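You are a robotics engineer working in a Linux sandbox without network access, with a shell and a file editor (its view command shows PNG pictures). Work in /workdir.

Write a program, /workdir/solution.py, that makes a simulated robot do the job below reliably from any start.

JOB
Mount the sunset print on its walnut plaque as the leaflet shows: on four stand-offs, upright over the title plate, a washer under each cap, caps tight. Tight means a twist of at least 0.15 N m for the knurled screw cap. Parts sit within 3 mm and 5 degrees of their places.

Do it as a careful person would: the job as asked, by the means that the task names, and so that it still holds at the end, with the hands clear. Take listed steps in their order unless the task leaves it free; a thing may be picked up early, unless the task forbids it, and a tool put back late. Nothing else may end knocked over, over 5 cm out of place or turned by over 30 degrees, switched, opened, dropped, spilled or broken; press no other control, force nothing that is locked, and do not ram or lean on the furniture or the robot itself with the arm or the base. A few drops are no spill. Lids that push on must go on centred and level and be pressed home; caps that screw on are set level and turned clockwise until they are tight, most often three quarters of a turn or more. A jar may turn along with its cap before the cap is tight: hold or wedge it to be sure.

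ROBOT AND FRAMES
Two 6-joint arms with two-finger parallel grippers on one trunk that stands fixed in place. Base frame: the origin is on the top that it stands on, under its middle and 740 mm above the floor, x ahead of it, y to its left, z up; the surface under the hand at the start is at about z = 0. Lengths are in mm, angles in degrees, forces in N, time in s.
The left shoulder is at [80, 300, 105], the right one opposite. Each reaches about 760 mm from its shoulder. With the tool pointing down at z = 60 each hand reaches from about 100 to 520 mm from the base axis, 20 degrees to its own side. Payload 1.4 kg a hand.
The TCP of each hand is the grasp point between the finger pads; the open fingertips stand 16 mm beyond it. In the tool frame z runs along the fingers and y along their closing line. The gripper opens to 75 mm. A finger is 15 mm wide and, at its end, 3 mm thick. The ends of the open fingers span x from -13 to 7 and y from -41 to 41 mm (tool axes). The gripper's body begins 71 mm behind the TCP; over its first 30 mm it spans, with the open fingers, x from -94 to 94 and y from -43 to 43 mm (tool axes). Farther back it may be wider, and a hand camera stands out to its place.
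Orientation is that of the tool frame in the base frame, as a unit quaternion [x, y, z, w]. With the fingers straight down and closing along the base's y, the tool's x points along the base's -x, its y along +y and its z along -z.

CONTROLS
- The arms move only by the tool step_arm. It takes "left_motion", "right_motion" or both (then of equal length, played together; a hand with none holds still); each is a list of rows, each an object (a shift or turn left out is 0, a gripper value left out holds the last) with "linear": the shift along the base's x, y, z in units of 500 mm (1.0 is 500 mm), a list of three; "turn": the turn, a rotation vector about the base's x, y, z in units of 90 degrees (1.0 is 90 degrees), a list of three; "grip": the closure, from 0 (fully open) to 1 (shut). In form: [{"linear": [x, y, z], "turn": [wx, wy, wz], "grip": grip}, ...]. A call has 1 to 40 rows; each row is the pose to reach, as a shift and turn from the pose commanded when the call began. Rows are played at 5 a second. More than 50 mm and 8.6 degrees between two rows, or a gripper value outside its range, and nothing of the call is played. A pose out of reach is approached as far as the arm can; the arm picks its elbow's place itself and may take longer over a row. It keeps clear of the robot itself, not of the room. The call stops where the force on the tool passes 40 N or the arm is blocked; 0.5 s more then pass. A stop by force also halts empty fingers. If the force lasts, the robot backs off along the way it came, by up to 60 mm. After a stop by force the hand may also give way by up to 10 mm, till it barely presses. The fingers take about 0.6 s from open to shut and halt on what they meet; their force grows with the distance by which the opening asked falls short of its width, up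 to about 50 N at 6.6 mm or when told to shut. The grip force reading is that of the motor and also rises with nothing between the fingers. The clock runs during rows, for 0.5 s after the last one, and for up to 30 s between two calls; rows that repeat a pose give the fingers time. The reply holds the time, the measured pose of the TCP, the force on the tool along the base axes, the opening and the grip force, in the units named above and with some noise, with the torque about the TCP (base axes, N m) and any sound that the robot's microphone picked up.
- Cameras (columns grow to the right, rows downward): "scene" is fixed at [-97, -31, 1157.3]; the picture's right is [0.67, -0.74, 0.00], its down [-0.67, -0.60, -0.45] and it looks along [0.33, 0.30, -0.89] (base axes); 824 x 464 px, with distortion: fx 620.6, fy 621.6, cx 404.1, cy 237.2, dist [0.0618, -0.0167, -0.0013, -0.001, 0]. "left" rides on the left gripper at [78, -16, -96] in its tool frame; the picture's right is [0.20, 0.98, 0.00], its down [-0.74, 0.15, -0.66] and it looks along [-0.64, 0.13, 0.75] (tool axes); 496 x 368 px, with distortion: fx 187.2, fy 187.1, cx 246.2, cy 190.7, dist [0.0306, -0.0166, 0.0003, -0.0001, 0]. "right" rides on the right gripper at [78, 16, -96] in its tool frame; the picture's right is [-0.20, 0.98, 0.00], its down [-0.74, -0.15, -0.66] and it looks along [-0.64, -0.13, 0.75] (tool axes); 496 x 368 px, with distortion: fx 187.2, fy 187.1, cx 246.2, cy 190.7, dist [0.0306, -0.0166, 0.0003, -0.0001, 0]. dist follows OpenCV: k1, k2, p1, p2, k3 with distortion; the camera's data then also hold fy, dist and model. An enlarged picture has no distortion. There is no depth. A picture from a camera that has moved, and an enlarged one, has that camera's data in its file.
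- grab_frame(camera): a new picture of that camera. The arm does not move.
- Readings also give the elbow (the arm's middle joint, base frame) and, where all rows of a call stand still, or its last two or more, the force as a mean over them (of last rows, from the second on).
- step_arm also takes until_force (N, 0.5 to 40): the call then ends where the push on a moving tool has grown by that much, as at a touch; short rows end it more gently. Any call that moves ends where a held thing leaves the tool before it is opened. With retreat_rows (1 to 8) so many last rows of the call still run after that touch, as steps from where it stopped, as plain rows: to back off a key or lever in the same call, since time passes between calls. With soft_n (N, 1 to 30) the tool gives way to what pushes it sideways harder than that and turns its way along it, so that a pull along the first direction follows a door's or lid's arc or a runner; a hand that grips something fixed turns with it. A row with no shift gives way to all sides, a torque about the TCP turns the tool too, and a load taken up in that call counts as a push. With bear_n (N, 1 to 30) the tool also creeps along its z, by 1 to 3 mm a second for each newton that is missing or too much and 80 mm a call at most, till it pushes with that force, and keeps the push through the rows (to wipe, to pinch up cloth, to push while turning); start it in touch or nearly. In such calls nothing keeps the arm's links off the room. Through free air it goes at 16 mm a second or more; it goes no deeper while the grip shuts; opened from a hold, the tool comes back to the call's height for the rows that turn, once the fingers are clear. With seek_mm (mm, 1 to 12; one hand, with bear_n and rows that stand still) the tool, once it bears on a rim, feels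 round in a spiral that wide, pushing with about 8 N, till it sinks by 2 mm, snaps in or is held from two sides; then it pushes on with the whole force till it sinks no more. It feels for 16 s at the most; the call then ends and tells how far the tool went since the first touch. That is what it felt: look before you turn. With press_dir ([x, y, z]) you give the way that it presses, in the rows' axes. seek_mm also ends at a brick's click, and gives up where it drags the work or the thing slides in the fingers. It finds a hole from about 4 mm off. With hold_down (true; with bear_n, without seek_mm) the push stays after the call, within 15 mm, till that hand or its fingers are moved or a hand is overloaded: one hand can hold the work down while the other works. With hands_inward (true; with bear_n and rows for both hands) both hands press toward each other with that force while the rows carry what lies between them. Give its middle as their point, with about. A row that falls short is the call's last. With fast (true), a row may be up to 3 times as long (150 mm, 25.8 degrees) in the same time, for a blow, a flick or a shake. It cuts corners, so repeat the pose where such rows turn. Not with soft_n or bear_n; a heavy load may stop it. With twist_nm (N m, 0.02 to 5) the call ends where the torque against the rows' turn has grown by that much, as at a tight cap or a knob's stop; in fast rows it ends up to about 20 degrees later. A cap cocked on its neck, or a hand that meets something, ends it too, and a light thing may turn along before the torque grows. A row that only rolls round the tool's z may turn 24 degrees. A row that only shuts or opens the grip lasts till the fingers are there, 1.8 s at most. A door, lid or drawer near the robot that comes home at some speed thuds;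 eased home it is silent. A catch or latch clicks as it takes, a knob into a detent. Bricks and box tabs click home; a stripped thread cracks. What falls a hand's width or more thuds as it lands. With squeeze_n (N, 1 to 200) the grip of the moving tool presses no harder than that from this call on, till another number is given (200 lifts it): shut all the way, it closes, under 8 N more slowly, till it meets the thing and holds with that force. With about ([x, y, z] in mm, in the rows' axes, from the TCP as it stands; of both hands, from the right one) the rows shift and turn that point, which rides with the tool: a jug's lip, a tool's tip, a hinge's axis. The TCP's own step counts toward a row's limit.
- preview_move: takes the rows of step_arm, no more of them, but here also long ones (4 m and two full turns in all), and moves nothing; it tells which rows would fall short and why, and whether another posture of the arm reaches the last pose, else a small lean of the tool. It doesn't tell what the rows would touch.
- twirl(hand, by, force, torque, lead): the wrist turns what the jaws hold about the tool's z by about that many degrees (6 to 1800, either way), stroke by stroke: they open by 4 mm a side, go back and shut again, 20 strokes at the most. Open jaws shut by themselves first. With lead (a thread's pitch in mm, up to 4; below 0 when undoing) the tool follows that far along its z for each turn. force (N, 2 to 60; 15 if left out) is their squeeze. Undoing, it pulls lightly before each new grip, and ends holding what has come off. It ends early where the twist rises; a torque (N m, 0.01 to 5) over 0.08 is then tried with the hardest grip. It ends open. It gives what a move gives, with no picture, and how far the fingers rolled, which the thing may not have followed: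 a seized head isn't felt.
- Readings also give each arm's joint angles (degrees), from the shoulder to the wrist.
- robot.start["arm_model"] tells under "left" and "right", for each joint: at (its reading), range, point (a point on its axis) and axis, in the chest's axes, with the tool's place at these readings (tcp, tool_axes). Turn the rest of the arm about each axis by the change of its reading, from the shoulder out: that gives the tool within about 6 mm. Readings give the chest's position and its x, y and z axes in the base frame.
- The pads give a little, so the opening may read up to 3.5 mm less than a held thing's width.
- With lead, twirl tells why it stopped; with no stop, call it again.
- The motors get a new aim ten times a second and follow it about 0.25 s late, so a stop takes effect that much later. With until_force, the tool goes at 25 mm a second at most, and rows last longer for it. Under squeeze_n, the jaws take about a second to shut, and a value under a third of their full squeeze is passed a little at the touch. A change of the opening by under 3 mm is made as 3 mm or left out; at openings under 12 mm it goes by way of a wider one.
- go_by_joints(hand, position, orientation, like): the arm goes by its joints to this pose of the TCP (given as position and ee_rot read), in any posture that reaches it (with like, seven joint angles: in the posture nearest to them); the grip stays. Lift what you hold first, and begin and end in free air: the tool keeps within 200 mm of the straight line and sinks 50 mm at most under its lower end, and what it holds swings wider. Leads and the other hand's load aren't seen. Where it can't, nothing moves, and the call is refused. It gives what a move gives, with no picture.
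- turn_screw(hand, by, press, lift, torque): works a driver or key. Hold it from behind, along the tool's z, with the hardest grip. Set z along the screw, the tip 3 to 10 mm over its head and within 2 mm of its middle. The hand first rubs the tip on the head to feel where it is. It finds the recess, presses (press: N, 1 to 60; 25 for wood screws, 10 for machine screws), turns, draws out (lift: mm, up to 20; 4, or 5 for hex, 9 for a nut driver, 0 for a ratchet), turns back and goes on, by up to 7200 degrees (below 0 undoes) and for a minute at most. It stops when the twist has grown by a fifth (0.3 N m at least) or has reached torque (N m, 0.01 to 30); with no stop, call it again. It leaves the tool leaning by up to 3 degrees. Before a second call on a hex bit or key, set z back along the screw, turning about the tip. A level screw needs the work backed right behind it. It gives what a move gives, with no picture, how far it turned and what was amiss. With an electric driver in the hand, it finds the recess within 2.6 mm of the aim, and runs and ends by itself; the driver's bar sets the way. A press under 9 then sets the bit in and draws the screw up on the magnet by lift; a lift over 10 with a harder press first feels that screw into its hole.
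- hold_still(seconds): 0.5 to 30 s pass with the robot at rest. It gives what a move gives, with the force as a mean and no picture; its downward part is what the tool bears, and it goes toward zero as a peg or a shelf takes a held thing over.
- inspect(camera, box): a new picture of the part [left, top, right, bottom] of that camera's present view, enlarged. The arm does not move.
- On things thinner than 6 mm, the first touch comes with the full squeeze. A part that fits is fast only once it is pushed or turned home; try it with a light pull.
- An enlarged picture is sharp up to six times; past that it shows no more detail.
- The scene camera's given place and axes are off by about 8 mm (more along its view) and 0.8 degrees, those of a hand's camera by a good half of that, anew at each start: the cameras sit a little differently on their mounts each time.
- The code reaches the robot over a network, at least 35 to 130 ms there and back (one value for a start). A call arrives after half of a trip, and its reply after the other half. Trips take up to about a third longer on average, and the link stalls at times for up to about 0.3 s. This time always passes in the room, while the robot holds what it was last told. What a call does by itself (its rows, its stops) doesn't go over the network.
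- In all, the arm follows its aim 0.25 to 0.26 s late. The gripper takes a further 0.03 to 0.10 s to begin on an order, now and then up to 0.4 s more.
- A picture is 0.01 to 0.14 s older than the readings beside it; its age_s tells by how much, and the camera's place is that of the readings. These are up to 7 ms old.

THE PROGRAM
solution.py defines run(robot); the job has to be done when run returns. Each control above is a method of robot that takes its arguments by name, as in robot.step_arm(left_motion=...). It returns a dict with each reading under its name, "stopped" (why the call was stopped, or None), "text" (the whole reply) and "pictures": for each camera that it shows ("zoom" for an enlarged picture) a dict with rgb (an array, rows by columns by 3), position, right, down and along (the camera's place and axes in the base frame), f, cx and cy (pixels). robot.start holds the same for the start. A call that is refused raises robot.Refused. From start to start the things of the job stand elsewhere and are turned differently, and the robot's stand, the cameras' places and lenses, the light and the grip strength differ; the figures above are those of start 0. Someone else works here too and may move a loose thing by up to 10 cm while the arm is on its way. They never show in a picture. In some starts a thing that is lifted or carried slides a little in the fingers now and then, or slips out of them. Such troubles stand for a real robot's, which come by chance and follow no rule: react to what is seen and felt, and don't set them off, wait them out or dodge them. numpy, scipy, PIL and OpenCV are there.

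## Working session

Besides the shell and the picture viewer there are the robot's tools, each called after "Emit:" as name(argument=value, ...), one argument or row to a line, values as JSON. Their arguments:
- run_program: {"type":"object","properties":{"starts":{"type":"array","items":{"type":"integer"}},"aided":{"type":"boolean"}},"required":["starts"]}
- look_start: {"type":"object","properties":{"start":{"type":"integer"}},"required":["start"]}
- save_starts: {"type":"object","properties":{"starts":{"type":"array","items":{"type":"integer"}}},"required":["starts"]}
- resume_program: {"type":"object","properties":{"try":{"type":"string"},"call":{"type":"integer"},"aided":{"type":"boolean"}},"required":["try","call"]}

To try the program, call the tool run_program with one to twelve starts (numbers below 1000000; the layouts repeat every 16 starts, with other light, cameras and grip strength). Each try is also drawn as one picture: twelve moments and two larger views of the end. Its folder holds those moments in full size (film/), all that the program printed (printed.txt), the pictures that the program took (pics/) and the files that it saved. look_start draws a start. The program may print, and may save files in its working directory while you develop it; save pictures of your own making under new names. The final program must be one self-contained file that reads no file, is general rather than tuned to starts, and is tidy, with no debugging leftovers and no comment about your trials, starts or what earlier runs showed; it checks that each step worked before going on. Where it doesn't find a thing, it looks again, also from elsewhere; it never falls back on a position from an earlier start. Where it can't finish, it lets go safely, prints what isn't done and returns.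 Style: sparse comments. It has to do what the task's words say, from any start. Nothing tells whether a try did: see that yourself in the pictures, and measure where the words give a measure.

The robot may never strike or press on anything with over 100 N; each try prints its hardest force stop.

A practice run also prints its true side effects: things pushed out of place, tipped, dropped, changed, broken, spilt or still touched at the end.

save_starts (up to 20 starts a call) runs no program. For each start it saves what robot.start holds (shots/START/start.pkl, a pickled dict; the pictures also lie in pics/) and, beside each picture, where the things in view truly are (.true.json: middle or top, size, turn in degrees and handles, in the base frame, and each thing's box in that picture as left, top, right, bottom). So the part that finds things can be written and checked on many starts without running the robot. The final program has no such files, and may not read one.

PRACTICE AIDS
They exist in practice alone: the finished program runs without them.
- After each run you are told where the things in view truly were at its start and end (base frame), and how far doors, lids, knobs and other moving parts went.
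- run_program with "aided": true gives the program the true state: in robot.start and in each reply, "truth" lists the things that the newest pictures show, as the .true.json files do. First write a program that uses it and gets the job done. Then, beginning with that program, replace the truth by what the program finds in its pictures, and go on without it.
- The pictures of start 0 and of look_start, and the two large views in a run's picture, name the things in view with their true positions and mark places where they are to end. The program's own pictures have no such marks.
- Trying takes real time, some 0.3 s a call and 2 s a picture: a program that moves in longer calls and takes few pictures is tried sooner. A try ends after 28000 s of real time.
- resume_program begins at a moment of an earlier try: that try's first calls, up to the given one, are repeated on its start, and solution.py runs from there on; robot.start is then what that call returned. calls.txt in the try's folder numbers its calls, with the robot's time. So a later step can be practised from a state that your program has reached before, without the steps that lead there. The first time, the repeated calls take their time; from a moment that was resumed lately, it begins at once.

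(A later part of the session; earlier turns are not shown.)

```bash
cd /workdir && cat src/hands.py
```

```text
PAD, TIPS, OPEN, LEAN = vec(-1., 0., 11.), vec((5., 0., 16.), (-5., 0., 16.), (-14.6, 0., 8.)), 40., 33.


class Hold:
    """A round part in the fingers: its middle in the tool frame, and the lean of the tool that sets it upright."""

    def __init__(self, kind, T):
        axis = T[:3, 2] * (-1 if kind is not CAP and T[2, 2] > 0 else 1)
        self.kind, self.middle, self.lean = kind, T[:3, 3], math.degrees(math.atan2(-axis[0], -axis[2]))
        self.taken, self.snags, self.depth, self.weight = self.held(), 0, 0., .35 * (kind is not WASHER)

    def held(self):
        return pose(down(0, self.lean).T, self.middle)

    def points(self):
        return app(self.held(), self.kind.hull())

    def foot(self):
        return app(self.held(), (0., 0., -self.kind.height / 2))

    def tool(self, foot, yaw, lean=None):
        """The tool's pose that puts the part's foot here."""
        R = down(yaw, self.lean if lean is None else lean)
        return pose(R, foot - R @ self.foot())

    def measure(self, arm, view):
        """Finds in a picture how the part sits in the fingers. Tells whether it was made out."""
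        arm.place(view)
        view = view.bare().covered(arm.hulls(), .2)
        view.T = arm.lens()
        best = first = track([view], self.kind.model, self.taken, doubt((2.5, 1., 1.), (.5, .7, .5)), (14, 14, 7, 3, 2), self.held())
        for tilt in (0., 22., -22., 45., -45.)[:0 if first.share() > .85 else 5 if self.kind is WASHER else 1]:
            fit = track([view], self.kind.model, self.held() @ pose(ry(tilt)), doubt((6., 2., 3.), (.5, 9., .5)), (40, 14, 7, 3, 2))
            best = max(best, fit, key=lambda f: f.share() + .1 * (f is first))
        if best.share() > .6:
            now = Hold(self.kind, best.T)
            self.middle, self.lean, self.taken = now.middle, now.lean, self.taken if best is first else now.taken
        print(f'    held {first.share():.2f} {best.share():.2f}', self.middle, f'{self.lean:.1f}')  #D
        return best.share() > .6

    def aim(self, arm, top):
        """Where the foot seems to be when it is on this stud's top; the pictures tell depth less well than direction."""
        return top + self.depth * unit(top - (arm.tool() @ arm.lens())[:3, 3])


def grasps(part, ground):
    """Tool poses that would hold a part by its flanks, each with a cost."""
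    flat = part.kind is WASHER
    for yaw in heading(part.axis) + np.arange(0., 360., 15.):
        ahead, across, up = part.axis @ rz(yaw)
        tilt, skew = -math.degrees(math.atan2(ahead, up)), max(0., abs(across) - .12) / .12
        for lean in ([0., 12., -12., 22., -22., LEAN, -LEAN] + [tilt] * (10 < abs(tilt) < LEAN + 4)) * int(skew < 3):
            R = down(yaw, lean)
            p = part.middle + (2 * UP if flat else part.axis * (up > .5)) - R @ PAD
            lift = max(0., ground + (.2 if flat else 2.5) - (TIPS @ R.T + p)[:, 2].min())
            for extra in (0.,) if flat else (0., 3., 5.5):
                yield (lean / 24) ** 2 + ((lift + extra) / 3.5) ** 2 + skew ** 2, pose(R, p + UP * (lift + extra))


class Hardware:
    """Brings the small parts of one kind to the studs."""
    ENTERED = 3.6

    def __init__(self, scene, kind):
        self.scene, self.kind, self.studs, self.placed = scene, kind, [0, 1, 2, 3], []

    def step(self):
        """Does what comes next. Tells whether every stud has its part."""
        arm = self.scene.holder()
        if self.placed:
            self.check(self.placed[0])
            self.placed.pop(0)
        elif arm is None:
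            self.pick()
        else:
            _, k, yaw = self.seating(arm, arm.hold)
            arm.hold.snags += 1
            if k is None or arm.hold.snags > 3:
                self.set_down(arm)
            else:
                self.seat(arm, k, yaw)
                self.release(arm, k)
        return not self.studs and not self.placed

    def release(self, arm, k):
        self.studs.remove(k)
        self.scene.stack[k] += self.kind.height
        self.placed = [k] + [j for j in range(4) if j != k and self.kind is WASHER and not self.studs]
        self.let_go(arm)

    def recover(self):
        self.scene.recover()

    def give_up(self):
        if arm := self.scene.holder():
            self.set_down(arm)

    def seating(self, arm, hold):
        """The cheapest way to put a part that is held like this on a stud: cost, stud and yaw."""
        scene, best = self.scene, (np.inf, None, None)
        for k in self.studs * int(-LEAN - 4 < hold.lean < 26 and self.floor(hold) < STUDS[0, 2] - self.ENTERED):
            top = scene.stud(k)
            scene.furnish(arm, top, idle=False)
            for yaw in range(0, 360, 15):
                tools = [hold.tool(vec(*top[:2], z), yaw) for z in (self.drop(hold, k), top[2] + 18)]
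                if (q := arm.solve(tools[0])) is not None:
                    cost = .4 - .4 * math.cos(math.radians(yaw - heading(scene.plaque.pose()[:3, 3] - top)))
                    cost += (hold.lean / 24) ** 2 + abs(abs(q[5]) - 65) / 90
                    if cost < best[0]:
                        best = min(best, (cost + scene.strain(arm, tools, OPEN), k, yaw), key=lambda b: b[0])
        return best

    def floor(self, hold):
        """How low the part's foot may go. A fingertip that touched a corner of the loose print would make it flip."""
        tips = ((TIPS - hold.foot()) @ down(0, hold.lean).T)[:, 2].min()
        return (PLAQUE[2] if self.kind is BARREL else SEAT[2]) + 2.3 - tips

    def drop(self, hold, k):
        """The height of the part's foot at which it is let go."""
        return 46.5 if self.kind is CAP else max(self.scene.stack[k] + 4.5, self.floor(hold))

    def plan(self, parts, arms):
        """The cheapest grasp of one of these parts, counting what must follow: cost, arm, part and tool pose."""
        scene, best, seats = self.scene, (np.inf, None, None, None), {}
        for part, arm in itertools.product(parts, arms):
            for cost, T in sorted(grasps(part, scene.support(part.middle)), key=lambda g: g[0]):
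                q = arm.solve(T)
                if arm.chain.room(q) < 3 or (cost := cost + np.abs(q - arm.q).max() / 150 + 3 * part.snags) > best[0]:
                    continue
                hold = Hold(self.kind, inv(T) @ along(part.axis, part.middle))
                if (key := (arm, round(hold.lean / 3))) not in seats:
                    seats[key] = min(self.seating(arm, hold)[0], 4.5 + max(0., abs(hold.lean) - LEAN) / 8)
                if (cost := cost + seats[key]) < best[0]:
                    scene.furnish(arm, part.middle, idle=False)
                    cost += scene.strain(arm, [shifted(T, h * UP) for h in (0, 12, 25)], OPEN)
                    best = min(best, (cost, arm, part, T), key=lambda b: b[0])
        return best

    def above(self, arm, T):
        """Joint angles from which to look at a grasp before making it."""
        return leaning(arm, shifted(T, 45 * UP))

    def pick(self):
        scene = self.scene
        parts = [part for part in scene.parts if part.kind is self.kind and part.votes[self.kind] > .45]
        cost, arm, part, T = self.plan(parts, scene.arms)
        if part is None:
            parts = [part for part in scene.parts if not part.examined and (part.kind is WASHER) == (self.kind is WASHER)]
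            cost, arm, part, T = self.plan(parts, scene.arms)
        if part is None:
            scene.search()
            raise Setback(f'no {self.kind.name} can be seen and reached')
        print('pick', self.kind.name, arm.side, part.middle, f'{cost:.1f} of {len(parts)}')  #D
        part.snags += 1
        scene.park(scene.other(arm))
        for _ in range(3):
            scene.travel(arm, self.above(arm, T), OPEN)
            if not self.examine(arm, part):
                return
            before, T = T, self.plan([part], [arm])[3]
            if T is None:
                raise Setback('a part cannot be grasped')
            if stride(T, before) < 30:
                break
        arm.slide(shifted(T, 22 * UP), within=2.5)
        arm.slide(T, within=1.5)
        arm.grip(0., 6, squeeze_n=45)
        print(f'  shut {arm.width:.1f}', gap(arm.tool(), T), arm.force)  #D
        if abs(arm.width + 1 - 2 * self.kind.radius) > 2.5:
            arm.grip(OPEN)
            raise Setback('the fingers missed the ' + self.kind.name)
        held = inv(arm.tool()) @ along(part.axis, part.middle)
        arm.hold = Hold(self.kind, shifted(held, (0., -held[1, 3], 0.)))
        scene.parts.remove(part)
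        arm.rise(45.)

    def examine(self, arm, part):
        """Takes a close look at where and how a part lies. Tells whether it is of the right kind."""
        scene, kind = self.scene, self.kind
        wide = arm.look()
        for thing in scene.things:
            scene.follow(thing, wide)
        close, best = arm.zoom(part.middle, 75), None
        top, ground = part.middle + UP * kind.height / 2, scene.ground(kind, part.middle)
        for px in rounds(close, top, 34)[:2] + [close.project(top)]:
            fit = examine(close, px, ground, [WASHER] if kind is WASHER else [BARREL, CAP])[0]
            best = fit if best is None or fit.worth > best.worth else best
            if best.worth > .8:
                break
        print(f'  seen {best.kind.name} {best.worth:.2f}', best.T[:3, 3] - part.middle, best.T[:3, 2])  #D
        arm.robot.stash('examine', close, T=best.T, kind=best.kind.name)  #D
        if best.worth < .62:
            scene.parts.remove(part)
            scene.list_parts([wide])
            raise Setback(f'the {kind.name} is not where it was')
        part.middle, part.axis, part.weight = best.T[:3, 3], best.T[:3, 2], 9.
        part.votes, part.examined = {best.kind: 9.}, True
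        if best.kind is not CAP and part.axis[2] < 0:
            part.axis = -part.axis
        scene.list_parts([wide])
        part.snags -= best.kind is not kind
        return best.kind is kind

    def spots(self, arm):
        """Free places on the table, those handiest for the arm at the plaque first."""
        scene = self.scene
        scene.furnish()
        middle = scene.plaque.pose()[:3, 3]
        near = min(scene.arms, key=lambda a: np.linalg.norm(a.chain.base - middle))
        P = Map(16, (90, 560), (-500, 800)).xy.reshape(-1, 2)
        free = scene.room.distance(np.pad(P, ((0, 0), (0, 2))) + (0, 0, 2, 0))
        cost = sum((np.maximum(np.abs(np.linalg.norm(P - a.chain.base[:2], axis=1) - 300) - 110, 0) / 40) ** 2 for a in (near, arm))
        cost += np.linalg.norm(P - arm.tool()[:2, 3], axis=1) / 300 + np.maximum(70 - free, 0) / 10
        return P[np.argsort(cost + 99 * (free < 30))[:60:3]]

    def set_down(self, arm):
        """Stands the held part on the table as upright as can be, to take it again in a better way."""
        scene, hold, best = self.scene, arm.hold, (np.inf, None, None)
        for n, spot in enumerate(self.spots(arm)):
            scene.furnish(arm, idle=False)
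            for yaw, lean in itertools.product(range(0, 360, 30), {np.clip(hold.lean, -m, m) for m in (22., LEAN, 42.)}):
                R = down(yaw, lean)
                low = min((hold.points() @ R.T)[:, 2].min() - 1., (TIPS @ R.T)[:, 2].min() - 1.5)
                T = pose(R, vec(*(spot - (R @ hold.middle)[:2]), -low))
                if (cost := n / 6 + ((hold.lean - lean) / 14) ** 2) < best[0]:
                    cost += scene.strain(arm, [T, shifted(T, 30 * UP)], OPEN)
                    best = min(best, (cost, T, hold.lean - lean), key=lambda b: b[0])
        _, T, tilt = best
        if T is None:
            raise Setback('there is no room to set a part down')
        print('set down', app(T, hold.middle), tilt)  #D
        scene.travel(arm, self.above(arm, T))
        arm.slide(shifted(T, 12 * UP), within=2.)
        arm.slide(T, within=1.5)
        part = Part(app(arm.tool(), hold.middle))
        part.middle[2], part.votes = self.kind.height / 2, {self.kind: 9.}
        self.let_go(arm)
        scene.parts.append(part)

    def let_go(self, arm):
        arm.hold = None
        arm.grip(OPEN, 3)
        arm.rise(45.)

    def sight(self, arm, k):
        """Looks at the stud and the held part. Tells whether the part was made out."""
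        if arm.width < self.kind.radius:
            raise Setback(f'the {self.kind.name} has left the fingers')
        close = self.scene.sight(arm, k)
        seen = arm.hold.measure(arm, close)
        arm.robot.stash('sight', close, H=arm.hold.held(), kind=self.kind.name, k=k, stack=list(self.scene.stack), mounted=self.scene.mounted, plaque=self.scene.plaque.pose())  #D
        print('    miss', arm.misses(arm.hold.foot()[None], self.scene.stud(k))[0])  #D
        return seen

    def seat(self, arm, k, yaw):
        scene, hold, lean = self.scene, arm.hold, arm.hold.lean
        print('seat', k, yaw, f'{hold.lean:.1f}')  #D
        scene.travel(arm, arm.solve(hold.tool(scene.stud(k) + 18 * UP, yaw)))
        self.sight(arm, k)
        for _ in range(4):
            if abs(hold.lean - lean) > 7:
                raise Setback(f'the {self.kind.name} has turned in the fingers')
            arm.slide(hold.tool(scene.stud(k) + 5 * UP, yaw), within=2.)
            for _ in range(3):
                arm.line_up(hold.foot()[None], hold.aim(arm, scene.stud(k)), 4.5, .45)
                self.sight(arm, k)
                if np.linalg.norm(arm.misses(hold.foot()[None], hold.aim(arm, scene.stud(k)))[0, :2]) < .6:
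                    break
            if self.thread(arm, k):
                if app(arm.tool(), hold.foot())[2] > self.drop(hold, k) + 2:
                    arm.slide(hold.tool(vec(*scene.stud(k)[:2], self.drop(hold, k)), yaw), 6.)
                return
            arm.dip(hold.foot(), scene.stud(k)[2] + 7.)
        raise Setback(f'the {self.kind.name} does not go on the stud')

    def thread(self, arm, k):
        """Lowers the part, and tells whether the stud has gone into it."""
        hold, lean = arm.hold, arm.hold.lean
        for depth in (5.5, 8.):
            arm.dip(hold.foot(), max(hold.aim(arm, self.scene.stud(k))[2] - depth, self.floor(hold)))
            felt = (self.scene.stud(k) - app(arm.tool(), hold.foot()))[2]
            known = self.sight(arm, k)
            seen = self.scene.stud(k) - app(arm.tool(), hold.foot())
            print(f'  dip {felt:.1f}', seen, arm.aim - arm.q, arm.force)  #D
            if abs(hold.lean - lean) > 12 or self.kind is WASHER and not known:
                return False
            if (felt + seen[2]) / 2 > self.ENTERED:
                return np.linalg.norm(seen[:2]) < 3
            if (felt + seen[2]) / 2 < self.ENTERED - 1.5:
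                break
        if abs(hold.lean - lean) < 4:
            hold.depth += .7 * (np.clip(1.2 * seen[2], -3., 3.) - hold.depth)
        return False

    def height(self, arm, k, close, z, play):
        """How high the middle of the part on this stud is, about z; None if the picture shows no such part."""
        T = pose(p=vec(*self.scene.stud(k)[:2], z))
        fit = track([close], self.kind.model, T, doubt(play, 1.), (20, 10, 5, 2))
        arm.robot.stash('check', close, T=fit.T, kind=self.kind.name)  #D
        print(f'  check {fit.share():.2f} {fit.hits()} z {fit.T[2, 3]:.1f}', gap(fit.T, T))  #D
        return fit.T[2, 3] if fit.share() > .5 and np.linalg.norm(gap(fit.T, T)[:2]) < 4 else None

    def check(self, k):
        """Makes sure that the part rests on its stud, if need be from several places."""
        scene, z = self.scene, self.scene.stack[k] - self.kind.height / 2
        for arm in scene.arms:
            if math.dist(arm.tool()[:3, 3], scene.stud(k)) < 70:
                if self.height(arm, k, arm.zoom(scene.stud(k), 75), z, (1.5, 1.5, .7)):
                    return
        for _ in range(2):
            arm = scene.regard(scene.arms, scene.stud(k)[None], 165.)
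            if self.height(arm, k, scene.sight(arm, k), z, (1., 1., .7)):
                return
        self.missing(arm, k, z - self.kind.height / 2)

    def missing(self, arm, k, stack):
        """Searches for a part that should be on this stud; it may be leaning against it."""
        self.studs.append(k)
        self.scene.stack[k], self.placed = stack, []
        self.scene.search([arm])
        if all(math.dist(part.middle[:2], self.scene.stud(k)[:2]) > 15 for part in self.scene.parts):
            self.scene.parts.append(part := Part(self.scene.stud(k) - UP))
            part.votes, part.snags = {self.kind: 1.}, -2
        raise Setback(f'the {self.kind.name} is not on its stud')
```

```bash
cd /workdir && cat src/scene.py src/caps.py
```

```text
class Overhead:
    """The fixed camera."""

    def __init__(self, robot, belief, arms):
        self.robot, self.belief, self.arms = robot, belief, arms
        self.at = belief.add(np.zeros(6), np.r_[[9.] * 3, [.8] * 3])
        self.given = View(robot.start['pictures']['scene'])

    def camera(self, view=None, x=None):
        return moved(self.given.T, (self.belief.x if x is None else x)[self.at])

    def shake(self, view):
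        return np.r_[[.1] * 3, [.005] * 3]

    def place(self, view):
        view.T = self.camera()

    def picture(self, name, **args):
        pic, = getattr(self.robot, name)(camera='scene', **args)['pictures'].values()
        view = View(pic, self.given.gain)
        view.source = self
        self.place(view)
        return view.covered([hull for arm in self.arms for hull in arm_hulls(arm, arm.q, arm.width)])

    def look(self):
        return self.picture('grab_frame')

    def zoom(self, point, span):
        return self.picture('inspect', box=self.given.box(app(inv(self.camera()), point), span))


class Part:
    """A small part as last seen: its middle, and how often and how well it has shown as each kind."""

    def __init__(self, middle):
        self.middle, self.axis, self.votes, self.weight = middle, UP, {}, 0.
        self.examined, self.snags = False, 0

    @property
    def kind(self):
        return max(self.votes, key=self.votes.get)

    def post(self):
        leans = abs(self.axis[2]) < .97
        return *self.middle[:2], 11. + 3 * leans, self.middle[2] + max(self.kind.height / 2, 11 * leans)


class Scene:
    """Both arms, and what they have seen."""

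    def __init__(self, robot):
        self.robot, self.belief, self.room = robot, Belief(), Room()
        self.left, self.right = self.arms = [Arm(robot, side, self.belief) for side in ('left', 'right')]
        self.overhead = Overhead(robot, self.belief, self.arms)
        self.plaque = Thing(self.belief, self.plaque_model, self.plaque_pattern, 0., PLAQUE[2])
        self.board = Thing(self.belief, board_model, board_pattern, 0., BOARD[2])
        self.print = Thing(self.belief, print_model, print_pattern, PRINT[2], PRINT[2])
        self.things = [self.plaque, self.board, self.print]
        self.stack, self.mounted, self.rest, self.stray = [PLAQUE[2]] * 4, False, None, None
        self.parts, self.views, self.parked = [], {arm: [arm.wide] for arm in self.arms}, set()
        self.searches = 0
        self.chart()

    def plaque_model(self, eye, view):
        return plaque_model(eye, view, self.stack, self.mounted)

    def plaque_pattern(self, P):
        return plaque_pattern(P, self.mounted)

    def other(self, arm):
        return self.right if arm is self.left else self.left

    def holder(self):
        return next((arm for arm in self.arms if arm.hold), None)

    def stud(self, k):
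        return app(self.plaque.pose(), STUDS[k])

    def pins(self):
        return app(self.board.pose(), [(x, y, 0.) for x in (-78, -26, 26, 78) for y in (-58, 58)])

    def stacks(self):
        """The posts that the parts on the studs make."""
        return [(*self.stud(k)[:2], 11., z) for k, z in enumerate(self.stack) if z > PLAQUE[2]]

    def furnish(self, arm=None, spare=None, idle=True):
        """Tells the room what stands in it, but for what stands at the spare place."""
        blocks, posts = [], [(*a.chain.base[:2], 50., 450.) for a in self.arms if a is not arm]
        if self.plaque.known:
            blocks.append((self.plaque.pose(), PLAQUE, -1.))
            posts += [(*self.stud(k)[:2], 3., STUDS[k, 2]) for k in range(4)] + self.stacks()
        if self.mounted:
            blocks.append((self.plaque.pose() @ pose(p=SEAT), PRINT - UP, -1.))
        if self.board.known:
            blocks.append((self.board.pose(), BOARD, -1.))
            posts += [(*p[:2], 3., 21.) for p in self.pins()]
        if self.rest is not None:
            blocks.append((self.rest, REST + (3., 3., 0.), -1.))
        if self.print.known and self.print in self.things:
            blocks.append((self.print.pose(), PRINT, -1.))
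        if self.stray is not None:
            level = pose(rz(heading(self.stray[:3, 0])), (*self.stray[:2, 3], 0.))
            blocks.append((level, vec(*PRINT[:2], app(self.stray, SHEET)[:, 2].max()), -1.))
        posts += [part.post() for part in self.parts]
        other = self.other(arm)
        self.room.balls = arm_balls(other, other.q, other.hold) if arm and idle else []
        self.room.blocks = blocks
        self.room.posts = [p for p in posts if spare is None or math.dist(p[:2], spare[:2]) > 5]

    def hand_room(self, arm, berth=0.):
        """Furnishes the room for a hand that may touch the print, and keeps this berth from the stand-offs."""
        self.furnish(arm, idle=False)
        self.room.blocks = [block for block in self.room.blocks if block[1][0] != PRINT[0]]
        self.room.posts += [(x, y, r + berth, z + berth / 2) for x, y, r, z in self.stacks()]

    def chart(self):
        self.furnish()
        self.room.chart([view for views in self.views.values() for view in views])

    def support(self, p):
        """The height of what lies under this point."""
        self.furnish()
        return max([size[2] for T, size, _ in self.room.blocks if within(app(inv(T), p), size)], default=0.)

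    def strain(self, arm, tools, width, least=1.):
        """A cost for coming near to joint limits and things in these poses; infinite if they can't be taken."""
        path = []
        for T in tools:
            path.append(arm.solve(T))
            if arm.chain.room(path[-1]) < 3:
                return np.inf
        room, clear = min(map(arm.chain.room, path)), self.room.clearance(arm, path, width).min()
        return np.inf if clear < least else (max(0., 9 - room) / 5) ** 2 + (max(0., 7 - clear) / 4) ** 2

    def travel(self, arm, goal, width=None):
        width = arm.width if width is None else width
        self.furnish(arm)
        path = None if goal is None else self.room.route(arm, arm.q, goal, max(width, arm.width))
        if path is None:
            raise Setback('no clear path')
        self.parked.discard(arm)
        arm.follow(path, **({} if arm.hold else {'grip': width}))
        if np.abs(arm.q - goal).max() > 4:
            print('  astray', arm.q - goal)  #D
            arm.settle()
            arm.follow([goal])

    def park(self, arm):
        """Folds the arm away to its own side."""
        away = -arm.chain.sign
        for bearing in (75., 50., 25., 0.) * (arm not in self.parked):
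            goal = vec(bearing * away, -10., 98., 80., 0., 60. * away)
            self.furnish(arm)
            if self.room.clearance(arm, [goal], arm.width, arm.hold)[0] > 20 * (bearing > 0):
                self.travel(arm, goal)
                self.parked.add(arm)
                break

    def survey(self, arm, bearings=(5, -25, -55, 0, 32, 60), reach=330):
        """Sweeps the hand's camera over the table, from the middle outward as far as the wall allows."""
        away, views = -arm.chain.sign, []
        for bearing in bearings:
            if bearing:
                bearing *= away
                goal = leaning(arm, pose(down(bearing - 90 * away, -25), rz(bearing) @ vec(reach, 0, 40) + arm.chain.base))
                self.furnish(arm)
                width = arm.width if arm.hold else 0.
                if goal is None or self.room.clearance(arm, [goal], width, arm.hold)[0] < 12:
                    continue
                self.travel(arm, goal, width)
                views.append(arm.look())
            if bearing * away >= 0 and len(views) > 1:
                self.take_in(arm, views)
        self.take_in(arm, views)
        self.list_parts(views)
        self.chart()
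        return views

    def search(self, arms=None):
        """Surveys the table again, each time from other places."""
        self.searches += 1
        print('search', self.searches)  #D
        aside, reach = ((0, 330), (12, 270), (-12, 390))[self.searches % 3]
        for arm in self.arms:
            self.lift(arm)
        views = []
        for arm in arms or self.arms:
            self.park(self.other(arm))
            views += self.survey(arm, [bearing + aside for bearing in (5, -25, -55, 32, 60)], reach)
        return views

    def vantage(self, arms, points, distance):
        """A new place from which a hand's camera looks down on these points, best from this far: cost, arm and joint angles."""
        best = np.inf, None, None
        for arm in arms:
            other, view, eye = self.other(arm), arm.wide.bare(), (arm.tool() @ arm.lens())[:3, 3]
            hulls = arm_hulls(other, other.q, other.width) if other.hold else []
            self.furnish(arm, idle=other.hold)
            for far, above, lean in itertools.product((1., .8, 1.3, 1.7, 2.2), (19., 30.), range(-80, 41, 15)):
                spot = app(arm.lens(), far * distance * rx(above) @ UP)
                own = 4 * abs(math.log(far)) + ((lean + 41 - above) / 32) ** 2 + above / 30 + .7 * (arm in self.parked)
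                for yaw in range(0, 360, 20) if own < best[0] else ():
                    T = pose(down(yaw, lean), points.mean(0)) @ pose(p=-spot)
                    q, view.T = arm.solve(T), T @ arm.lens()
                    if arm.chain.room(q) > 6:
                        cost = own + np.abs(q - arm.q).max() / 150 + 3 * math.exp(-(math.dist(view.T[:3, 3], eye) / 70) ** 2)
                        if cost < best[0] and self.room.clearance(arm, [q], arm.width)[0] > 15:
                            shown = view.covered(hulls + [app(T, hull) for hull in hand_hulls(arm.width)]).clear(view.project(points))
                            best = min(best, (cost + 6 * (1 - shown.mean()), arm, q), key=lambda b: b[0])
        return best

    def regard(self, arms, points, distance):
        """Takes a hand to such a place, and gives its arm."""
        _, arm, goal = self.vantage(arms, points, distance)
        if arm is None:
            raise Blind('there is no place to look from')
        print('  regard', arm.side, f'{_:.1f}', ((arm.tool(goal) @ arm.lens())[:3, 3] - points.mean(0)).round())  #D
        if not self.other(arm).hold:
            self.park(self.other(arm))
        self.travel(arm, goal)
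        return arm

    def find_plaque(self, arm):
        if not self.plaque.find([self.overhead.look(), arm.wide]):
            self.search([a for a in self.arms if not isinstance(a.hold, Sheet)])

    def sight(self, arm, k):
        """Learns where the hand stands to this stud. Gives a close picture of the stud."""
        before = self.stud(k)
        self.belief.loosen(self.plaque.at, NUDGE)
        wide, close = arm.look(), arm.zoom(before - 6 * UP, 90)
        fit = self.follow(self.plaque, wide, close)
        print('    plaque', fit and (round(fit.share(), 2), int(fit.hits())), self.stud(k) - before, self.belief.x[arm.at[21:]])  #D
        if fit is None:
            arm.robot.stash('lost', wide, plaque=self.plaque.pose(), stack=list(self.stack), mounted=self.mounted)  #D
            self.find_plaque(arm)
        if fit is None or np.linalg.norm(self.stud(k) - before) > 8:
            raise Setback('the plaque is not where it was')
        arm.place(close)
        return close

    def lift(self, arm):
        """Takes a hand that is down among the things out of them."""
        if arm not in self.parked and arm.tool()[2, 3] < 70:
            if not arm.hold and arm.width > 16:
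                arm.grip(max(arm.width, OPEN), 3)
            arm.rise(35.)

    def recover(self):
        """Lifts the hands clear after a setback, and looks for a part that has left the fingers."""
        for arm in self.arms:
            lost = isinstance(arm.hold, Hold) and arm.width < arm.hold.kind.radius
            if lost:
                arm.hold = None
            self.lift(arm)
            if lost:
                self.search([arm])

    def take_in(self, arm, views):
        fresh = [view for view in views if view not in self.views[arm]]
        if len(self.views[arm]) == 1:
            arm.find_fingers(self.views[arm] + views)
        self.views[arm] += fresh
        for thing in self.things:
            if thing.known:
                for view in sorted(fresh, key=thing.shown, reverse=True):
                    self.follow(thing, view)
            elif fresh:
                thing.find(views)
        self.chart()

    def follow(self, thing, view, close=None):
        """Learns from a picture where a thing lies, also if it has been moved. Gives the fit or None."""
        view.source.place(view)
        fit = thing.watch(view, close)
        if fit is None and thing.shown(view) > 45:
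            before = thing.pose()  #D
            thing.find([view])
            print('  sought anew', thing.top, gap(thing.pose(), before))  #D
            return thing.watch(view, close, .42 if close else .55)
        return fit

    def list_parts(self, views):
        """Adds the loose parts that these pictures show."""
        for view in views:
            view.source.place(view)
            view = view.covered([np.r_[r * circle(8) + (x, y, PLAQUE[2]), r * circle(8) + (x, y, z)]
                                 for x, y, r, z in self.stacks()])
            for kind, px, score, weight, _ in discs(view):
                top = view.on_plane(px, 17.)
                middle = view.on_plane(px, self.ground(kind, top) + kind.height) - UP * kind.height / 2
                on_base = any(within(middle - arm.chain.base, vec(45., 105.)) for arm in self.arms)
                if score < .7 or on_base or middle[0] > self.room.front(middle[1]) + 10:
                    continue
                part = next((p for p in self.parts if np.linalg.norm((p.middle - middle)[:2]) < 15), None)
                if part is None:
                    self.parts.append(part := Part(middle))
                part.votes[kind] = part.votes.get(kind, 0.) + score ** 4 * math.sqrt(weight)
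                if weight * score > part.weight:
                    part.middle, part.weight = middle, weight * score
        self.parts = [part for part in self.parts if max(part.votes.values()) > .2]

    def ground(self, kind, p):
        """The height at which a part would rest here."""
        pinned = kind is WASHER and self.board.known and np.linalg.norm((self.pins() - p)[:, :2], axis=1).min() < 9
        return 17. if pinned else self.support(p)


class Caps(Hardware):
    """Sets the caps on the studs and screws them down."""
    ENTERED, START, HOME, THREAD, FIRM = 2.4, 52.6, 49., 1340., .36

    def __init__(self, scene):
        super().__init__(scene, CAP)
        self.turned, self.first, self.stalls, self.tried = 0., None, 0, []

    def release(self, arm, k):
        self.turned, self.first, self.stalls, self.tried = 0., None, 0, []
        self.scene.stack[k] = self.START - CAP.height / 2
        super().release(arm, k)

    def around(self, k, yaw, lean=0., z=51.5):
        R = down(yaw, lean)
        return pose(R, vec(*self.scene.stud(k)[:2], z) - R @ PAD)

    def arc(self, arm, k, lean):
        """The longest run of yaws, clockwise, through which this arm can turn the cap."""
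        self.scene.furnish(arm, self.scene.stud(k), idle=False)
        best, run, roll = [], [], None
        for yaw in range(720, 0, -10):
            T = self.around(k, yaw, lean)
            if self.scene.strain(arm, [T], OPEN, 4.) > 1.2:
                run = []
                continue
            roll, last = arm.solve(T)[5], roll
            run = (run if run and abs(roll - last) < 40 else []) + [yaw]
            best = max(best, run, key=len)
        spare = max(0, len(best) - 21) // 2
        return best[spare:spare + 21]

    def swing(self, arm, k, lean, start, end, z, pace, **options):
        """Turns the hand about the stud."""
        yaws = np.linspace(start, end, int(abs(end - start) / 2.5) + 2)
        arm.follow([arm.solve(self.around(k, yaw, lean, z)) for yaw in yaws], pace, **options)

    def stroke(self, arm, k, lean, start, end):
        """Grips the cap, turns it and goes back: fast with a grip that would slip, near the end slowly. Tells whether it is tight."""
        slow = self.turned + start - end > self.THREAD - 250
        arm.grip(0., 5, squeeze_n=200 if slow else 35)
        if abs(arm.width + 1 - 2 * CAP.radius) > 3:
            raise Setback('the fingers missed the cap')
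        try:
            self.swing(arm, k, lean, start, end, 50., 34. if slow else 85., twist_nm=.2, fast=not slow)
            resisted = arm.torque[2] > .2
        except Stopped:
            resisted = True
        turned = (start - heading(-arm.tool()[:3, 0]) + 30) % 360 - 30
        print(f'  stroke {slow} {resisted} w {arm.width:.1f} turned {turned:.0f} of {self.turned:.0f}', arm.aim - arm.q, arm.force, arm.torque, app(arm.tool(), PAD) - self.scene.stud(k))  #D
        self.turned += turned
        tight = resisted and arm.width > CAP.radius and self.withstands(arm, k, lean, start - turned)
        arm.grip(OPEN, 3)
        if resisted:
            arm.settle()
        self.swing(arm, k, lean, start - turned, start, 51.5, 85., fast=True)
        return tight

    def withstands(self, arm, k, lean, yaw):
        """Twists on in small steps with the hardest grip, till the wrist bears well over the twist that is asked or the fingers slip."""
        arm.grip(0., 2, squeeze_n=200)
        most, self.stalls = 0., self.stalls + 1
        for ahead in range(2, 21, 2):
            arm.follow([arm.solve(self.around(k, yaw - ahead, lean, 50.))])
            print(f'   twist {ahead} {wrap(yaw - heading(-arm.tool()[:3, 0])):.1f} {arm.torque[2]:.2f}')  #D
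            most = max(most, arm.torque[2])
            if most > self.FIRM or ahead > 5 and arm.torque[2] < max(.13, most - .08):
                break
        return most > max(.23, self.FIRM - .04 * self.stalls)

    def level(self, arm, k):
        z = self.height(arm, k, self.scene.sight(arm, k), self.START - 3.6 * min(1., self.turned / self.THREAD), (.6, .6, 3.))
        self.first = self.first or z
        return z

    def check(self, k):
        """Turns the cap until it is tight and has come down."""
        scene = self.scene
        ways = [(arm, lean, self.arc(arm, k, lean)) for arm in scene.arms for lean in (0., 12., -12.)]
        arm, lean, yaws = max(ways, key=lambda w: min(len(w[2]), 15) - abs(w[1]) / 3 - 2 * (w[0] in scene.parked) - 4 * self.tried.count(w[:2]))
        self.tried.append((arm, lean))
        print('tighten', k, arm.side, lean, yaws[:1], len(yaws))  #D
        if len(yaws) < 4:
            raise Setback('there is no room to turn a cap')
        scene.park(scene.other(arm))
        scene.travel(arm, leaning(arm, self.around(k, yaws[0], lean, 85.)), OPEN)
        seen, self.first = self.level(arm, k), self.first
        for z in (66., 51.5):
            arm.slide(self.around(k, yaws[0], lean, z), 6., within=1.5)
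        if self.level(arm, k) is None and seen is None:
            self.missing(arm, k, SEAT[2] + WASHER.height)
        for n in itertools.count(1):
            if self.turned > 2 * self.THREAD or n > 40:
                raise Setback('a cap does not get tight')
            tight = self.stroke(arm, k, lean, yaws[0], yaws[-1])
            if tight or n % 4 == 0:
                z = self.level(arm, k)
                if tight and z and (z < self.first - 2 or z < self.HOME + 1.5):
                    break
            arm.slide(self.around(k, yaws[0], lean), within=2.)
        scene.stack[k] = self.HOME + CAP.height / 2
        arm.rise(30.)
```

```bash
cd /workdir && cat src/parts.py src/things.py src/edge.py
```

```text
def face_edge(a, b):
    return soft(np.linalg.norm(np.log((a + 10.) / (b + 10.)), axis=-1), .08, .25) * soft(is_table(a), .9, .5)


def hole_edge(a, b):
    return differ(a, b) * soft(light(b) - light(a), .05, .3)


def flank_edge(a, b):
    return soft(np.linalg.norm(np.log((a + 10.) / (b + 10.)), axis=-1), .03, .14)


def black_edge(a, b):
    bluer = soft(tint(b)[1] - tint(a)[1], .04, .15) * is_hills(b)
    return np.maximum(soft(light(b) - light(a), .04, .25), bluer) * soft(a.max(-1), 125, 100)


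class Kind:
    """A round part. Its frame has z along the axis and the origin in its middle."""

    def __init__(self, name, radius, height, hole, face=None):
        self.name, self.radius, self.height, self.hole, self.face = name, radius, height, hole, face

    def model(self, eye, view, mirror=False):
        """mirror: its faces are upright, and so take the colour of what it lies on."""
        out, half = [], self.height / 2
        rim, dark = circle(48), self is WASHER
        toward = rim @ eye - self.radius > 0
        for end in (1, -1):
            closed = self.face is not None and end > 0
            radius, z = self.face if closed else (self.radius, half)
            shown = end * eye[2] > half
            e = Edges(radius * rim + (0, 0, end * z), end * np.cross(UP, rim) * (1 if shown else -1),
                      black_edge if dark else face_edge if shown and not mirror else flank_edge, 0., .5)
            if not shown:
                e.D = -e.D * np.sign((np.cross(e.D, eye - e.P) @ UP) * -end)[:, None]
            out.append(e if shown and not dark else e.only(~toward if shown else toward))
            if shown and not closed and end * eye[2] > .3 * np.linalg.norm(eye):
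                out.append(Edges(self.hole * circle(20) + (0, 0, end * half), end * np.cross(UP, circle(20)),
                                 flank_edge if dark or mirror else hole_edge, 0., .5))
        if np.hypot(*eye[:2]) > 2 * self.radius and not dark:
            low, high = vec(0, 0, 1.5 - half), vec(0, 0, half - (1.5 if self.face is None else 3.))
            out += [line(a, b, flank_edge, 1.5, r=self.radius, sigma=.5) for a, b in ((low, high), (high, low))]
        return out

    def hull(self, grow=0.):
        return np.concatenate([(self.radius + grow) * circle(12) + (0, 0, s * (self.height / 2 + grow)) for s in (-1, 1)])

    def level(self, axis):
        """How high the middle lies over its support."""
        return abs(axis[2]) * self.height / 2 + self.radius * math.sqrt(max(0., 1 - axis[2] ** 2))


BARREL, WASHER, CAP = Kind('barrel', 10.5, 19., 3.5), Kind('washer', 10.5, 3., 3.25), Kind('cap', 11., 12., 3., (10.2, 5.4))


def along(axis, p):
    """A pose at p with its z along this axis."""
    turn = np.cross(UP, axis)
    angle = math.degrees(math.atan2(np.linalg.norm(turn), axis[2]))
    return pose(rotv(angle * unit(turn + (1e-9, 0, 0))), p)


def examine(view, px, ground, kinds):
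    """Tries the ways in which a part could lie at this pixel. Gives the best fit, with its kind."""
    def attempt(kind, tilt, bearing, mm, deg, end=1):
        axis = rz(bearing) @ ry(tilt) @ UP
        z, face = ground + kind.level(axis), axis * end * kind.height / 2
        T = along(axis, view.on_plane(px, z + face[2]) - face)
        zoom = view.f[0] / np.linalg.norm(T[:3, 3] - view.T[:3, 3])
        model = functools.partial(kind.model, mirror=tilt == 90)
        fit = track([view], model, T, doubt((4., 4., mm), deg), (3.5 * zoom, 1.6 * zoom, 4, 2.5))
        fit.kind, fit.worth = kind, fit.share() * soft(fit.hits(), 15, 50) - .03 * (tilt > 0) - .05 * (tilt == 90)
        return fit

    fits = [attempt(kind, 0, 0, 1., 1.5) for kind in kinds]
    if max(f.worth for f in fits) < .85:
        toward = heading(view.T[:3, 3] - view.on_plane(px, ground))
        for kind in kinds:
            fits += [attempt(kind, 25, bearing, 1.5, 8.) for bearing in range(0, 360, 60)]
            if kind is WASHER:
                fits += [attempt(kind, 52, bearing, 1.5, 10., 0) for bearing in range(0, 360, 30)]
            else:
                fits += [attempt(kind, 90, b, 1., (1.5, 1.5, 15.), 0) for b in range(0, 360 if kind is CAP else 180, 23)]
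                fits += [attempt(kind, 90, toward + b, 1., (1.5, 1.5, 15.)) for b in range(-50, 51, 25)]
            if kind is CAP:
                fits.append(attempt(kind, 180, 0, 1., 1.5, -1))
    return sorted(fits, key=lambda f: -f.worth)


def band(values, step, inner, outer):
    """Means over a ring round every cell."""
    n = int(outer / step) + 1
    r = step * np.hypot(*np.mgrid[-n:n + 1, -n:n + 1])
    kernel = (soft(r, outer + step / 2, outer - step / 2) * soft(r, inner - step / 2, inner + step / 2)).astype(np.float32)
    return cv2.filter2D(values.astype(np.float32), -1, kernel / kernel.sum())


def discs(view, z=17., middle=None, span=360.):
    """Round tops of a part's size in a picture: kind, pixel and score of each."""
    step = 1.5
    x, y = view.T[:2, 3] if middle is None else middle[:2]
    grid = Map(step, (x - span, x + span), (y - span, y + span))
    c, weight = grid.seen(view, z)
    shown = weight > .03
    whole = (band(shown, step, -9, 9.) > .97) & (band(shown, step, 13., 19.) > .6)
    steel, black, lit = is_steel(c), is_black(c), light(c)

    def around(values):
        return band(values * shown, step, 13.5, 19.) / np.maximum(band(shown, step, 13.5, 19.), .1)

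    hole = band(lit, step, 5., 8.5) - band(lit, step, -9, 2.2)
    ground = np.maximum.reduce([is_table(c), is_pine(c), is_walnut(c), is_hills(c)])
    scores = (band(steel, step, 4.5, 9.) - around(steel)) * soft(around(ground), .3, .7), \
        (band(black, step, 4.5, 9.) - around(black)) * soft(around(ground), .2, .6)
    out = []
    for dark, score in enumerate(scores):
        score = cv2.GaussianBlur(score, (0, 0), .8) * whole
        for i, j in zip(*np.nonzero((score > .35) & (score == ndimage.maximum_filter(score, 15)))):
            near = hole[max(i - 2, 0):i + 3, max(j - 2, 0):j + 3].max()
            kind = WASHER if dark else BARREL if near > .25 else CAP
            out.append((kind, view.project(vec(*grid.xy[i, j], z)), score[i, j], weight[i, j], near))
    return out


def rounds(view, top, span):
    """Pixels where a close picture shows a round outline of a part's size, the clearest first."""
    grid = Map(1, (top[0] - span, top[0] + span), (top[1] - span, top[1] + span))
    c, weight = grid.seen(view, top[2])
    c, score = np.log(c + 10.), 0.
    for d in circle(24):
        (a, seen), (b, _) = ((np.roll(c, shift, (0, 1)), np.roll(weight, shift, (0, 1)))
                             for shift in (np.round(-r * d[:2]).astype(int) for r in (8.3, 12.2)))
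        score = score + soft(np.linalg.norm(a - b, axis=-1), .05, .22) * (seen > 0) / 24
    score = cv2.GaussianBlur(score * (weight > 0), (0, 0), .8)[12:-12, 12:-12]
    peaks = np.argwhere((score > .45) & (score == ndimage.maximum_filter(score, 11)))
    return [view.project(vec(*grid.xy[i + 12, j + 12], top[2])) for i, j in sorted(peaks, key=lambda at: -score[tuple(at)])]


def warmth(c):
    return (c[..., 0] - c[..., 1]) / (c[..., 0] + c[..., 1] + 8.)


def light(c):
    return np.log(c.mean(-1) + 10.)


def tint(c):
    """Redness, blueness and brightness of a colour, each against the table's."""
    r, g, b = np.moveaxis(np.log((c + 4.) / (TABLE + 4.).astype(np.float32)), -1, 0)
    return r - g, b - g, g


def is_table(c):
    red, blue, lit = tint(c)
    return soft(red, .12, .06) * soft(red, -.25, -.15) * soft(blue, .2, .12) * soft(blue, -.22, -.12) * soft(lit, .55, .4)


def is_walnut(c):
    red, blue, lit = tint(c)
    return soft(red, .24, .3) * soft(red, .62, .54) * soft(blue, -.19, -.11) * soft(blue, .25, .16) * soft(lit, .25, .05)


def is_pine(c):
    red, blue, lit = tint(c)
    return soft(red, .2, .3) * soft(red, .62, .54) * soft(blue, -.06, -.14) * soft(lit, -.35, -.15)


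def is_hills(c):
    red, blue, _ = tint(c)
    return soft(red, .25, .35) * soft(blue, .17, .28)


def is_sky(c):
    red, blue, lit = tint(c)
    return np.maximum(soft(np.maximum(red, lit - .15), .15, .25) * soft(blue, -.04, -.13) * soft(lit, -.1, .1), .7 * soft(lit, .45, .6))


def is_steel(c):
    red, blue, lit = tint(c)
    return soft(red, .05, .11) * soft(red, .4, .32) * soft(blue, -.13, -.06) * soft(blue, .45, .35) * soft(lit, -.55, -.3)


def is_black(c):
    red, blue, lit = tint(c)
    return soft(lit, -.2, -.45) * soft(red, .42, .34) * soft(blue, -.1, 0.) * soft(red, .06, .12)


def differ(a, b):
    return soft(np.linalg.norm(np.log((a + 10.) / (b + 10.)), axis=-1), .06, .25)


def walnut_edge(a, b):
    return soft(warmth(a) - warmth(b), .05, .15) * soft(warmth(b), .03, -.02) * soft(warmth(a), .03, .1)


def foot_edge(a, b):
    return soft(warmth(a) - warmth(b), .04, .12) * soft(warmth(b), .06, .01) * soft(warmth(a), .03, .1)


def title_edge(a, b):
    yellow = tint(b)[1] - tint(a)[1]
    return (soft(light(a) - light(b), .15, .45) * soft(warmth(b), .03, .1)
            * soft(np.maximum(yellow / 2, (light(a) - light(b)) / 4 - .05), .05, .2))


def stud_edge(a, b):
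    return soft(warmth(b) - warmth(a), .02, .1) * soft(warmth(b), .05, .1) * soft(light(a) - light(b), -.3, .2)


def proud_edge(a, b):
    return differ(a, b) * soft(np.linalg.norm(np.subtract(tint(a)[:2], np.reshape((.2, .12), (2, 1, 1))), axis=0), .35, .2)


def pine_edge(a, b):
    return soft(warmth(a) - warmth(b), .04, .12) * soft(warmth(b), .05, 0.) * soft(light(a) - light(b), -.2, .1)


def print_edge(a, b):
    inner = np.maximum(is_hills(a), is_sky(a))
    return inner * differ(a, b) * soft(inner - np.maximum(is_hills(b), is_sky(b)), .1, .5)


def bore_edge(a, b):
    return differ(a, b) * np.maximum(is_hills(b), is_sky(b))


def finger_edge(a, b):
    return soft(light(b) - light(a), .1, .35) * soft(a.max(-1), 105, 80) * soft(np.abs(tint(a)[0] - .2), .2, .12)


PLAQUE, BOARD, PRINT = vec(121.92, 91.44, 20.), vec(105., 85., 8.), vec(101.6, 63.5, 41.)
STUDS = corners(86.36, 48.26, 50.3, 8.7)
HOLES = corners(86.36, 48.26, 0.)
REST, SEAT, NUDGE = vec(60., 40., 40.), vec(0., 8.7, 40.), vec(.3, .3, .1)


def slab(eye, size, top_test, r=0.):
    out = []
    for (a, b), (c, d) in zip(sides(corners(*(size - r))), sides(corners(*size[:2], 0.))):
        facing = unit(np.cross(b - a, UP)) @ unit(eye - (a + b) / 2)
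        if facing < .15:
            out.append(line(a, b, top_test, 4, 3, r=r, sigma=.3 if facing < 0 else .6))
        else:
            out.append(line(c, d, foot_edge, 8, 6, sigma=.8))
    return out


def stud_edges(eye, top, low, test):
    foot, toward = vec(*top[:2], low), circle(16) @ unit((eye - top) * [1, 1, 0])
    out = [line(foot, top, test, 1.5, 2., r=2.9), line(top, foot, test, 1.5, 2., r=2.9),
           ring(top, 2.1, test, 16).only(toward < -.7)]
    return out + [ring(foot, 2.9, test, 16).only(toward > .3)] * int(low == PLAQUE[2])


def plaque_model(eye, view, stack, mounted):
    """stack: the height up to which each stud is hidden. The print has too much play on the studs to count."""
    out = slab(eye, PLAQUE, walnut_edge, 3.) + [line(a, b, title_edge, 3, 2) for a, b in sides(corners(40., 9., 20.3, -74.7))]
    if mounted:
        out = [e.only(~within(e.P + (eye - e.P) * (SEAT[2] - e.P[:, 2:]) / (eye[2] - e.P[:, 2:]) - SEAT, PRINT, 3)) for e in out]
    for top, z in zip(STUDS, stack):
        if z < 45:
            out += stud_edges(eye, top, z, proud_edge if mounted else stud_edge)
        for kind, middle in ((WASHER, 41.5), (CAP, 49.)):
            if z == middle + kind.height / 2:
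                middle = vec(*top[:2], middle)
                out += [Edges(e.P + middle, e.D, e.test, e.r, .6) for e in kind.model(eye - middle, view) if e.test is not flank_edge]
    return out


def board_model(eye, view):
    return slab(eye, BOARD, pine_edge)


def print_model(eye, view):
    rim = [line(a, b, print_edge, 4, 3) for a, b in sides(corners(*PRINT[:2], 0.))]
    return rim + [ring(c, 4., bore_edge, 12, sigma=.5) for c in HOLES
                  if view and view.f[0] * (eye - c)[2] > .9 * (eye - c) @ (eye - c)]


def finger_model(eye, view):
    """The outline of both fingers in the tool frame."""
    out, half = [], view.width / 2
    for s in (-1, 1):
        outer = [(7 - .06 * z, s * (half + t), z) for z, t in ((11, 2.65), (-15, 6.3), (-21, 8.6), (-40, 15.8))]
        runs = [(a, b, vec(0, s, 0), 1.5) for a, b in zip(outer, outer[1:])]
        runs.append(((4.6, s * (half + .9), 16), (4.6, s * (half + 1.7), 16), UP, .25))
        if half > 30:
            far = [(x, s * (half + .45), z) for x, z in ((-14.6, 8), (-26, -8), (-35.6, -24))]
            runs += [(a, b, vec(0, -s, 0), 1.5) for a, b in zip(far, far[1:])]
            runs.append(((-4, s * (half + .45), 16.4), (1, s * (half + .45), 16.4), vec(0, -s, 0), 1.))
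        for a, b, outward, step in runs:
            if np.cross(np.subtract(b, a), eye - a) @ outward < 0:
                a, b = b, a
            out.append(line(a, b, finger_edge, step, sigma=.4))
    return out


def hand_hulls(width):
    """Convex pieces of the gripper in the tool frame."""
    out = [np.r_[corners(49., 46., -64.), corners(49., 46., -100.)] - (45., 0, 0)]
    for s in (-1, 1):
        cuts = [[(x, s * (width / 2 + y), z) for x in span for y in (0, t)]
                for z, span, t in ((16.5, (-7, 6), 2.7), (-15, (-31, 8), 6.5), (-66, (-66, 13), 27))]
        out += [vec(*cuts[0], *cuts[1]), vec(*cuts[1], *cuts[2])]
    return out


class Edges:
    """Points on a thing's edges. The outside lies toward D x (line of sight); r rounds the edge."""

    def __init__(self, P, D, test, r=0., sigma=.3):
        self.P, self.test, self.r, self.sigma = np.asarray(P, float), test, r, sigma
        self.D = np.broadcast_to(D, self.P.shape)

    def only(self, keep):
        return Edges(self.P[keep], self.D[keep], self.test, self.r, self.sigma)

    def seen_from(self, eye):
        N = unit(np.cross(self.D, eye - self.P))
        return self.P + self.r * N, N


def line(a, b, test, step=4., trim=0., **k):
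    a, b = vec(*a), vec(*b)
    d = np.linalg.norm(b - a)
    s = np.linspace(trim, d - trim, max(2, int(d / step)))
    return Edges(a + s[:, None] * (b - a) / d, (b - a) / d, test, **k)


def circle(n):
    a = np.arange(n) * 2 * np.pi / n
    return np.c_[np.cos(a), np.sin(a), 0 * a]


def ring(c, radius, test, n=32, **k):
    return Edges(vec(*c) + radius * circle(n), np.cross(UP, circle(n)), test, **k)


def corners(half_x, half_y, z, y=0.):
    return vec((-half_x, y - half_y, z), (half_x, y - half_y, z), (half_x, y + half_y, z), (-half_x, y + half_y, z))


def sides(c):
    return zip(c, np.roll(c, -1, 0))


def merged(edges):
    groups = {}
    for e in edges:
        groups.setdefault((e.test, e.r, e.sigma), []).append(e)
    return [Edges(np.concatenate([e.P for e in g]), np.concatenate([e.D for e in g]), *key)
            for key, g in groups.items()]


def probe(view, T, e, reach):
    """Looks across each edge point for the real edge. Gives model points, found pixels, normals, quality."""
    M = inv(view.T) @ T
    P, N = e.seen_from(inv(M)[:3, 3])
    px = view.pix(app(M, P))
    ok = view.clear(px, 4)
    if not ok.any():
        return None
    P, N, px = P[ok], N[ok], px[ok]
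    t = unit(view.pix(app(M, P + .1 * e.D[ok])) - px + 1e-9)
    n = np.c_[t[:, 1], -t[:, 0]]
    n *= np.sign(((view.pix(app(M, P + .1 * N)) - px) * n).sum(1))[:, None]
    g, k = 4, int(2 * reach) + 1
    s = np.arange(-k - g - 1, k + g + 2) * .5
    at = px[:, None] + s[None, :, None] * n[:, None]
    prof = sum(sample(view.img, at + j * t[:, None]) for j in (-1, 0, 1)) / 3
    a, b = prof[:, :-2 * g], prof[:, 2 * g:]
    way = unit(b - a + 1e-3)
    steep = ((prof[:, g + 1:-g + 1] - prof[:, g - 1:-g - 1]) * way).sum(-1)
    good = e.test(a, b) * view.clear(at[:, g:-g])
    score = good * np.sqrt(np.maximum(steep, 0) + 1) * (1 - .3 * (s[g:-g] / s[-g]) ** 2)
    best, rows = score[:, 1:-1].argmax(1) + 1, np.arange(len(P))
    near = (best + g)[:, None] + np.arange(-g, g + 1)
    level = (prof[rows[:, None], near] * way[rows, best][:, None]).sum(-1)
    rise = np.maximum(np.diff(level, axis=1), 0) ** 2 + 1e-6
    off = (rise * (s[near][:, 1:] - .25)).sum(1) / rise.sum(1)
    return P, px + off[:, None] * n, n, good[rows, best] * soft(steep[rows, best], 1., 5.)


def gap(A, B):
    """Shift (mm) and turn (degrees) that take pose B to pose A."""
    return np.r_[A[:3, 3] - B[:3, 3], logr(A[:3, :3] @ B[:3, :3].T)]


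def moved(T, d):
    return pose(rotv(d[3:]) @ T[:3, :3], T[:3, 3] + d[:3])


def doubt(mm, deg):
    return np.diag(np.r_[np.broadcast_to(mm, 3), np.broadcast_to(deg, 3)] ** 2.)


class Fit:
    """T and cov count the prior in; info and pull are what the picture alone tells about gap(pose, T)."""

    def __init__(self, T, cov, info=np.zeros((6, 6)), pull=np.zeros(6), tally=None):
        self.T, self.cov, self.info, self.pull, self.tally = T, cov, info, pull, tally or {}

    def hits(self, *tests):
        return sum(n for t, (n, _) in self.tally.items() if not tests or t in tests)

    def share(self, *tests):
        return self.hits(*tests) / max(1, sum(n for t, (_, n) in self.tally.items() if not tests or t in tests))

    def spread(self, p):
        """Standard deviation (mm) of where a point of the model lies."""
        J = np.c_[np.eye(3), np.cross(np.eye(3), self.T[:3, :3] @ p).T * np.pi / 180]
        return math.sqrt(np.trace(J @ self.cov @ J.T))


def track(views, model, T0, cov, reaches=(12, 6, 3, 2), start=None):
    """Fits a thing's pose to its edges. cov tells how well T0 is known (base axes)."""
    T, prior = T0 if start is None else start, np.linalg.inv(cov)
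    for reach in reaches:
        found = [(v, e, *hit) for v in views for e in merged(model(app(inv(T), v.T[:3, 3]), v))
                 if len(e.P) and (hit := probe(v, T, e, reach))]
        if not found:
            return Fit(T0, cov)
        for scale in np.geomspace(max(reach / 2, 1.), max(reach / 6, .5), 5):
            H, g, tally = np.zeros((6, 6)), np.zeros(6), {}
            for v, e, P, px, n, good in found:
                lever = P @ T[:3, :3].T
                C = app(inv(v.T), lever + T[:3, 3])
                at = v.pix(C)
                res = ((px - at) * n).sum(1)
                J = np.stack([((v.pix(C + .01 * d) - at) * n).sum(1) * 100 for d in v.T[:3, :3]], 1)
                J = np.c_[J, np.cross(lever, J) * np.pi / 180]
                w = good / (1 + (res / (scale * e.sigma / .3)) ** 2) ** 2 / (2 * e.sigma) ** 2
                H += J.T @ (J * w[:, None])
                g += J.T @ (res * w)
                hit = (good > .3) & (np.abs(res) < 4 * e.sigma)
                tally[e.test] = np.add(tally.get(e.test, 0), (hit.sum(), len(hit)))
            d = np.linalg.solve(H + prior, g + prior @ gap(T0, T))
            T = moved(T, d)
    return Fit(T, np.linalg.inv(H + prior), H, g - H @ d, tally)
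```

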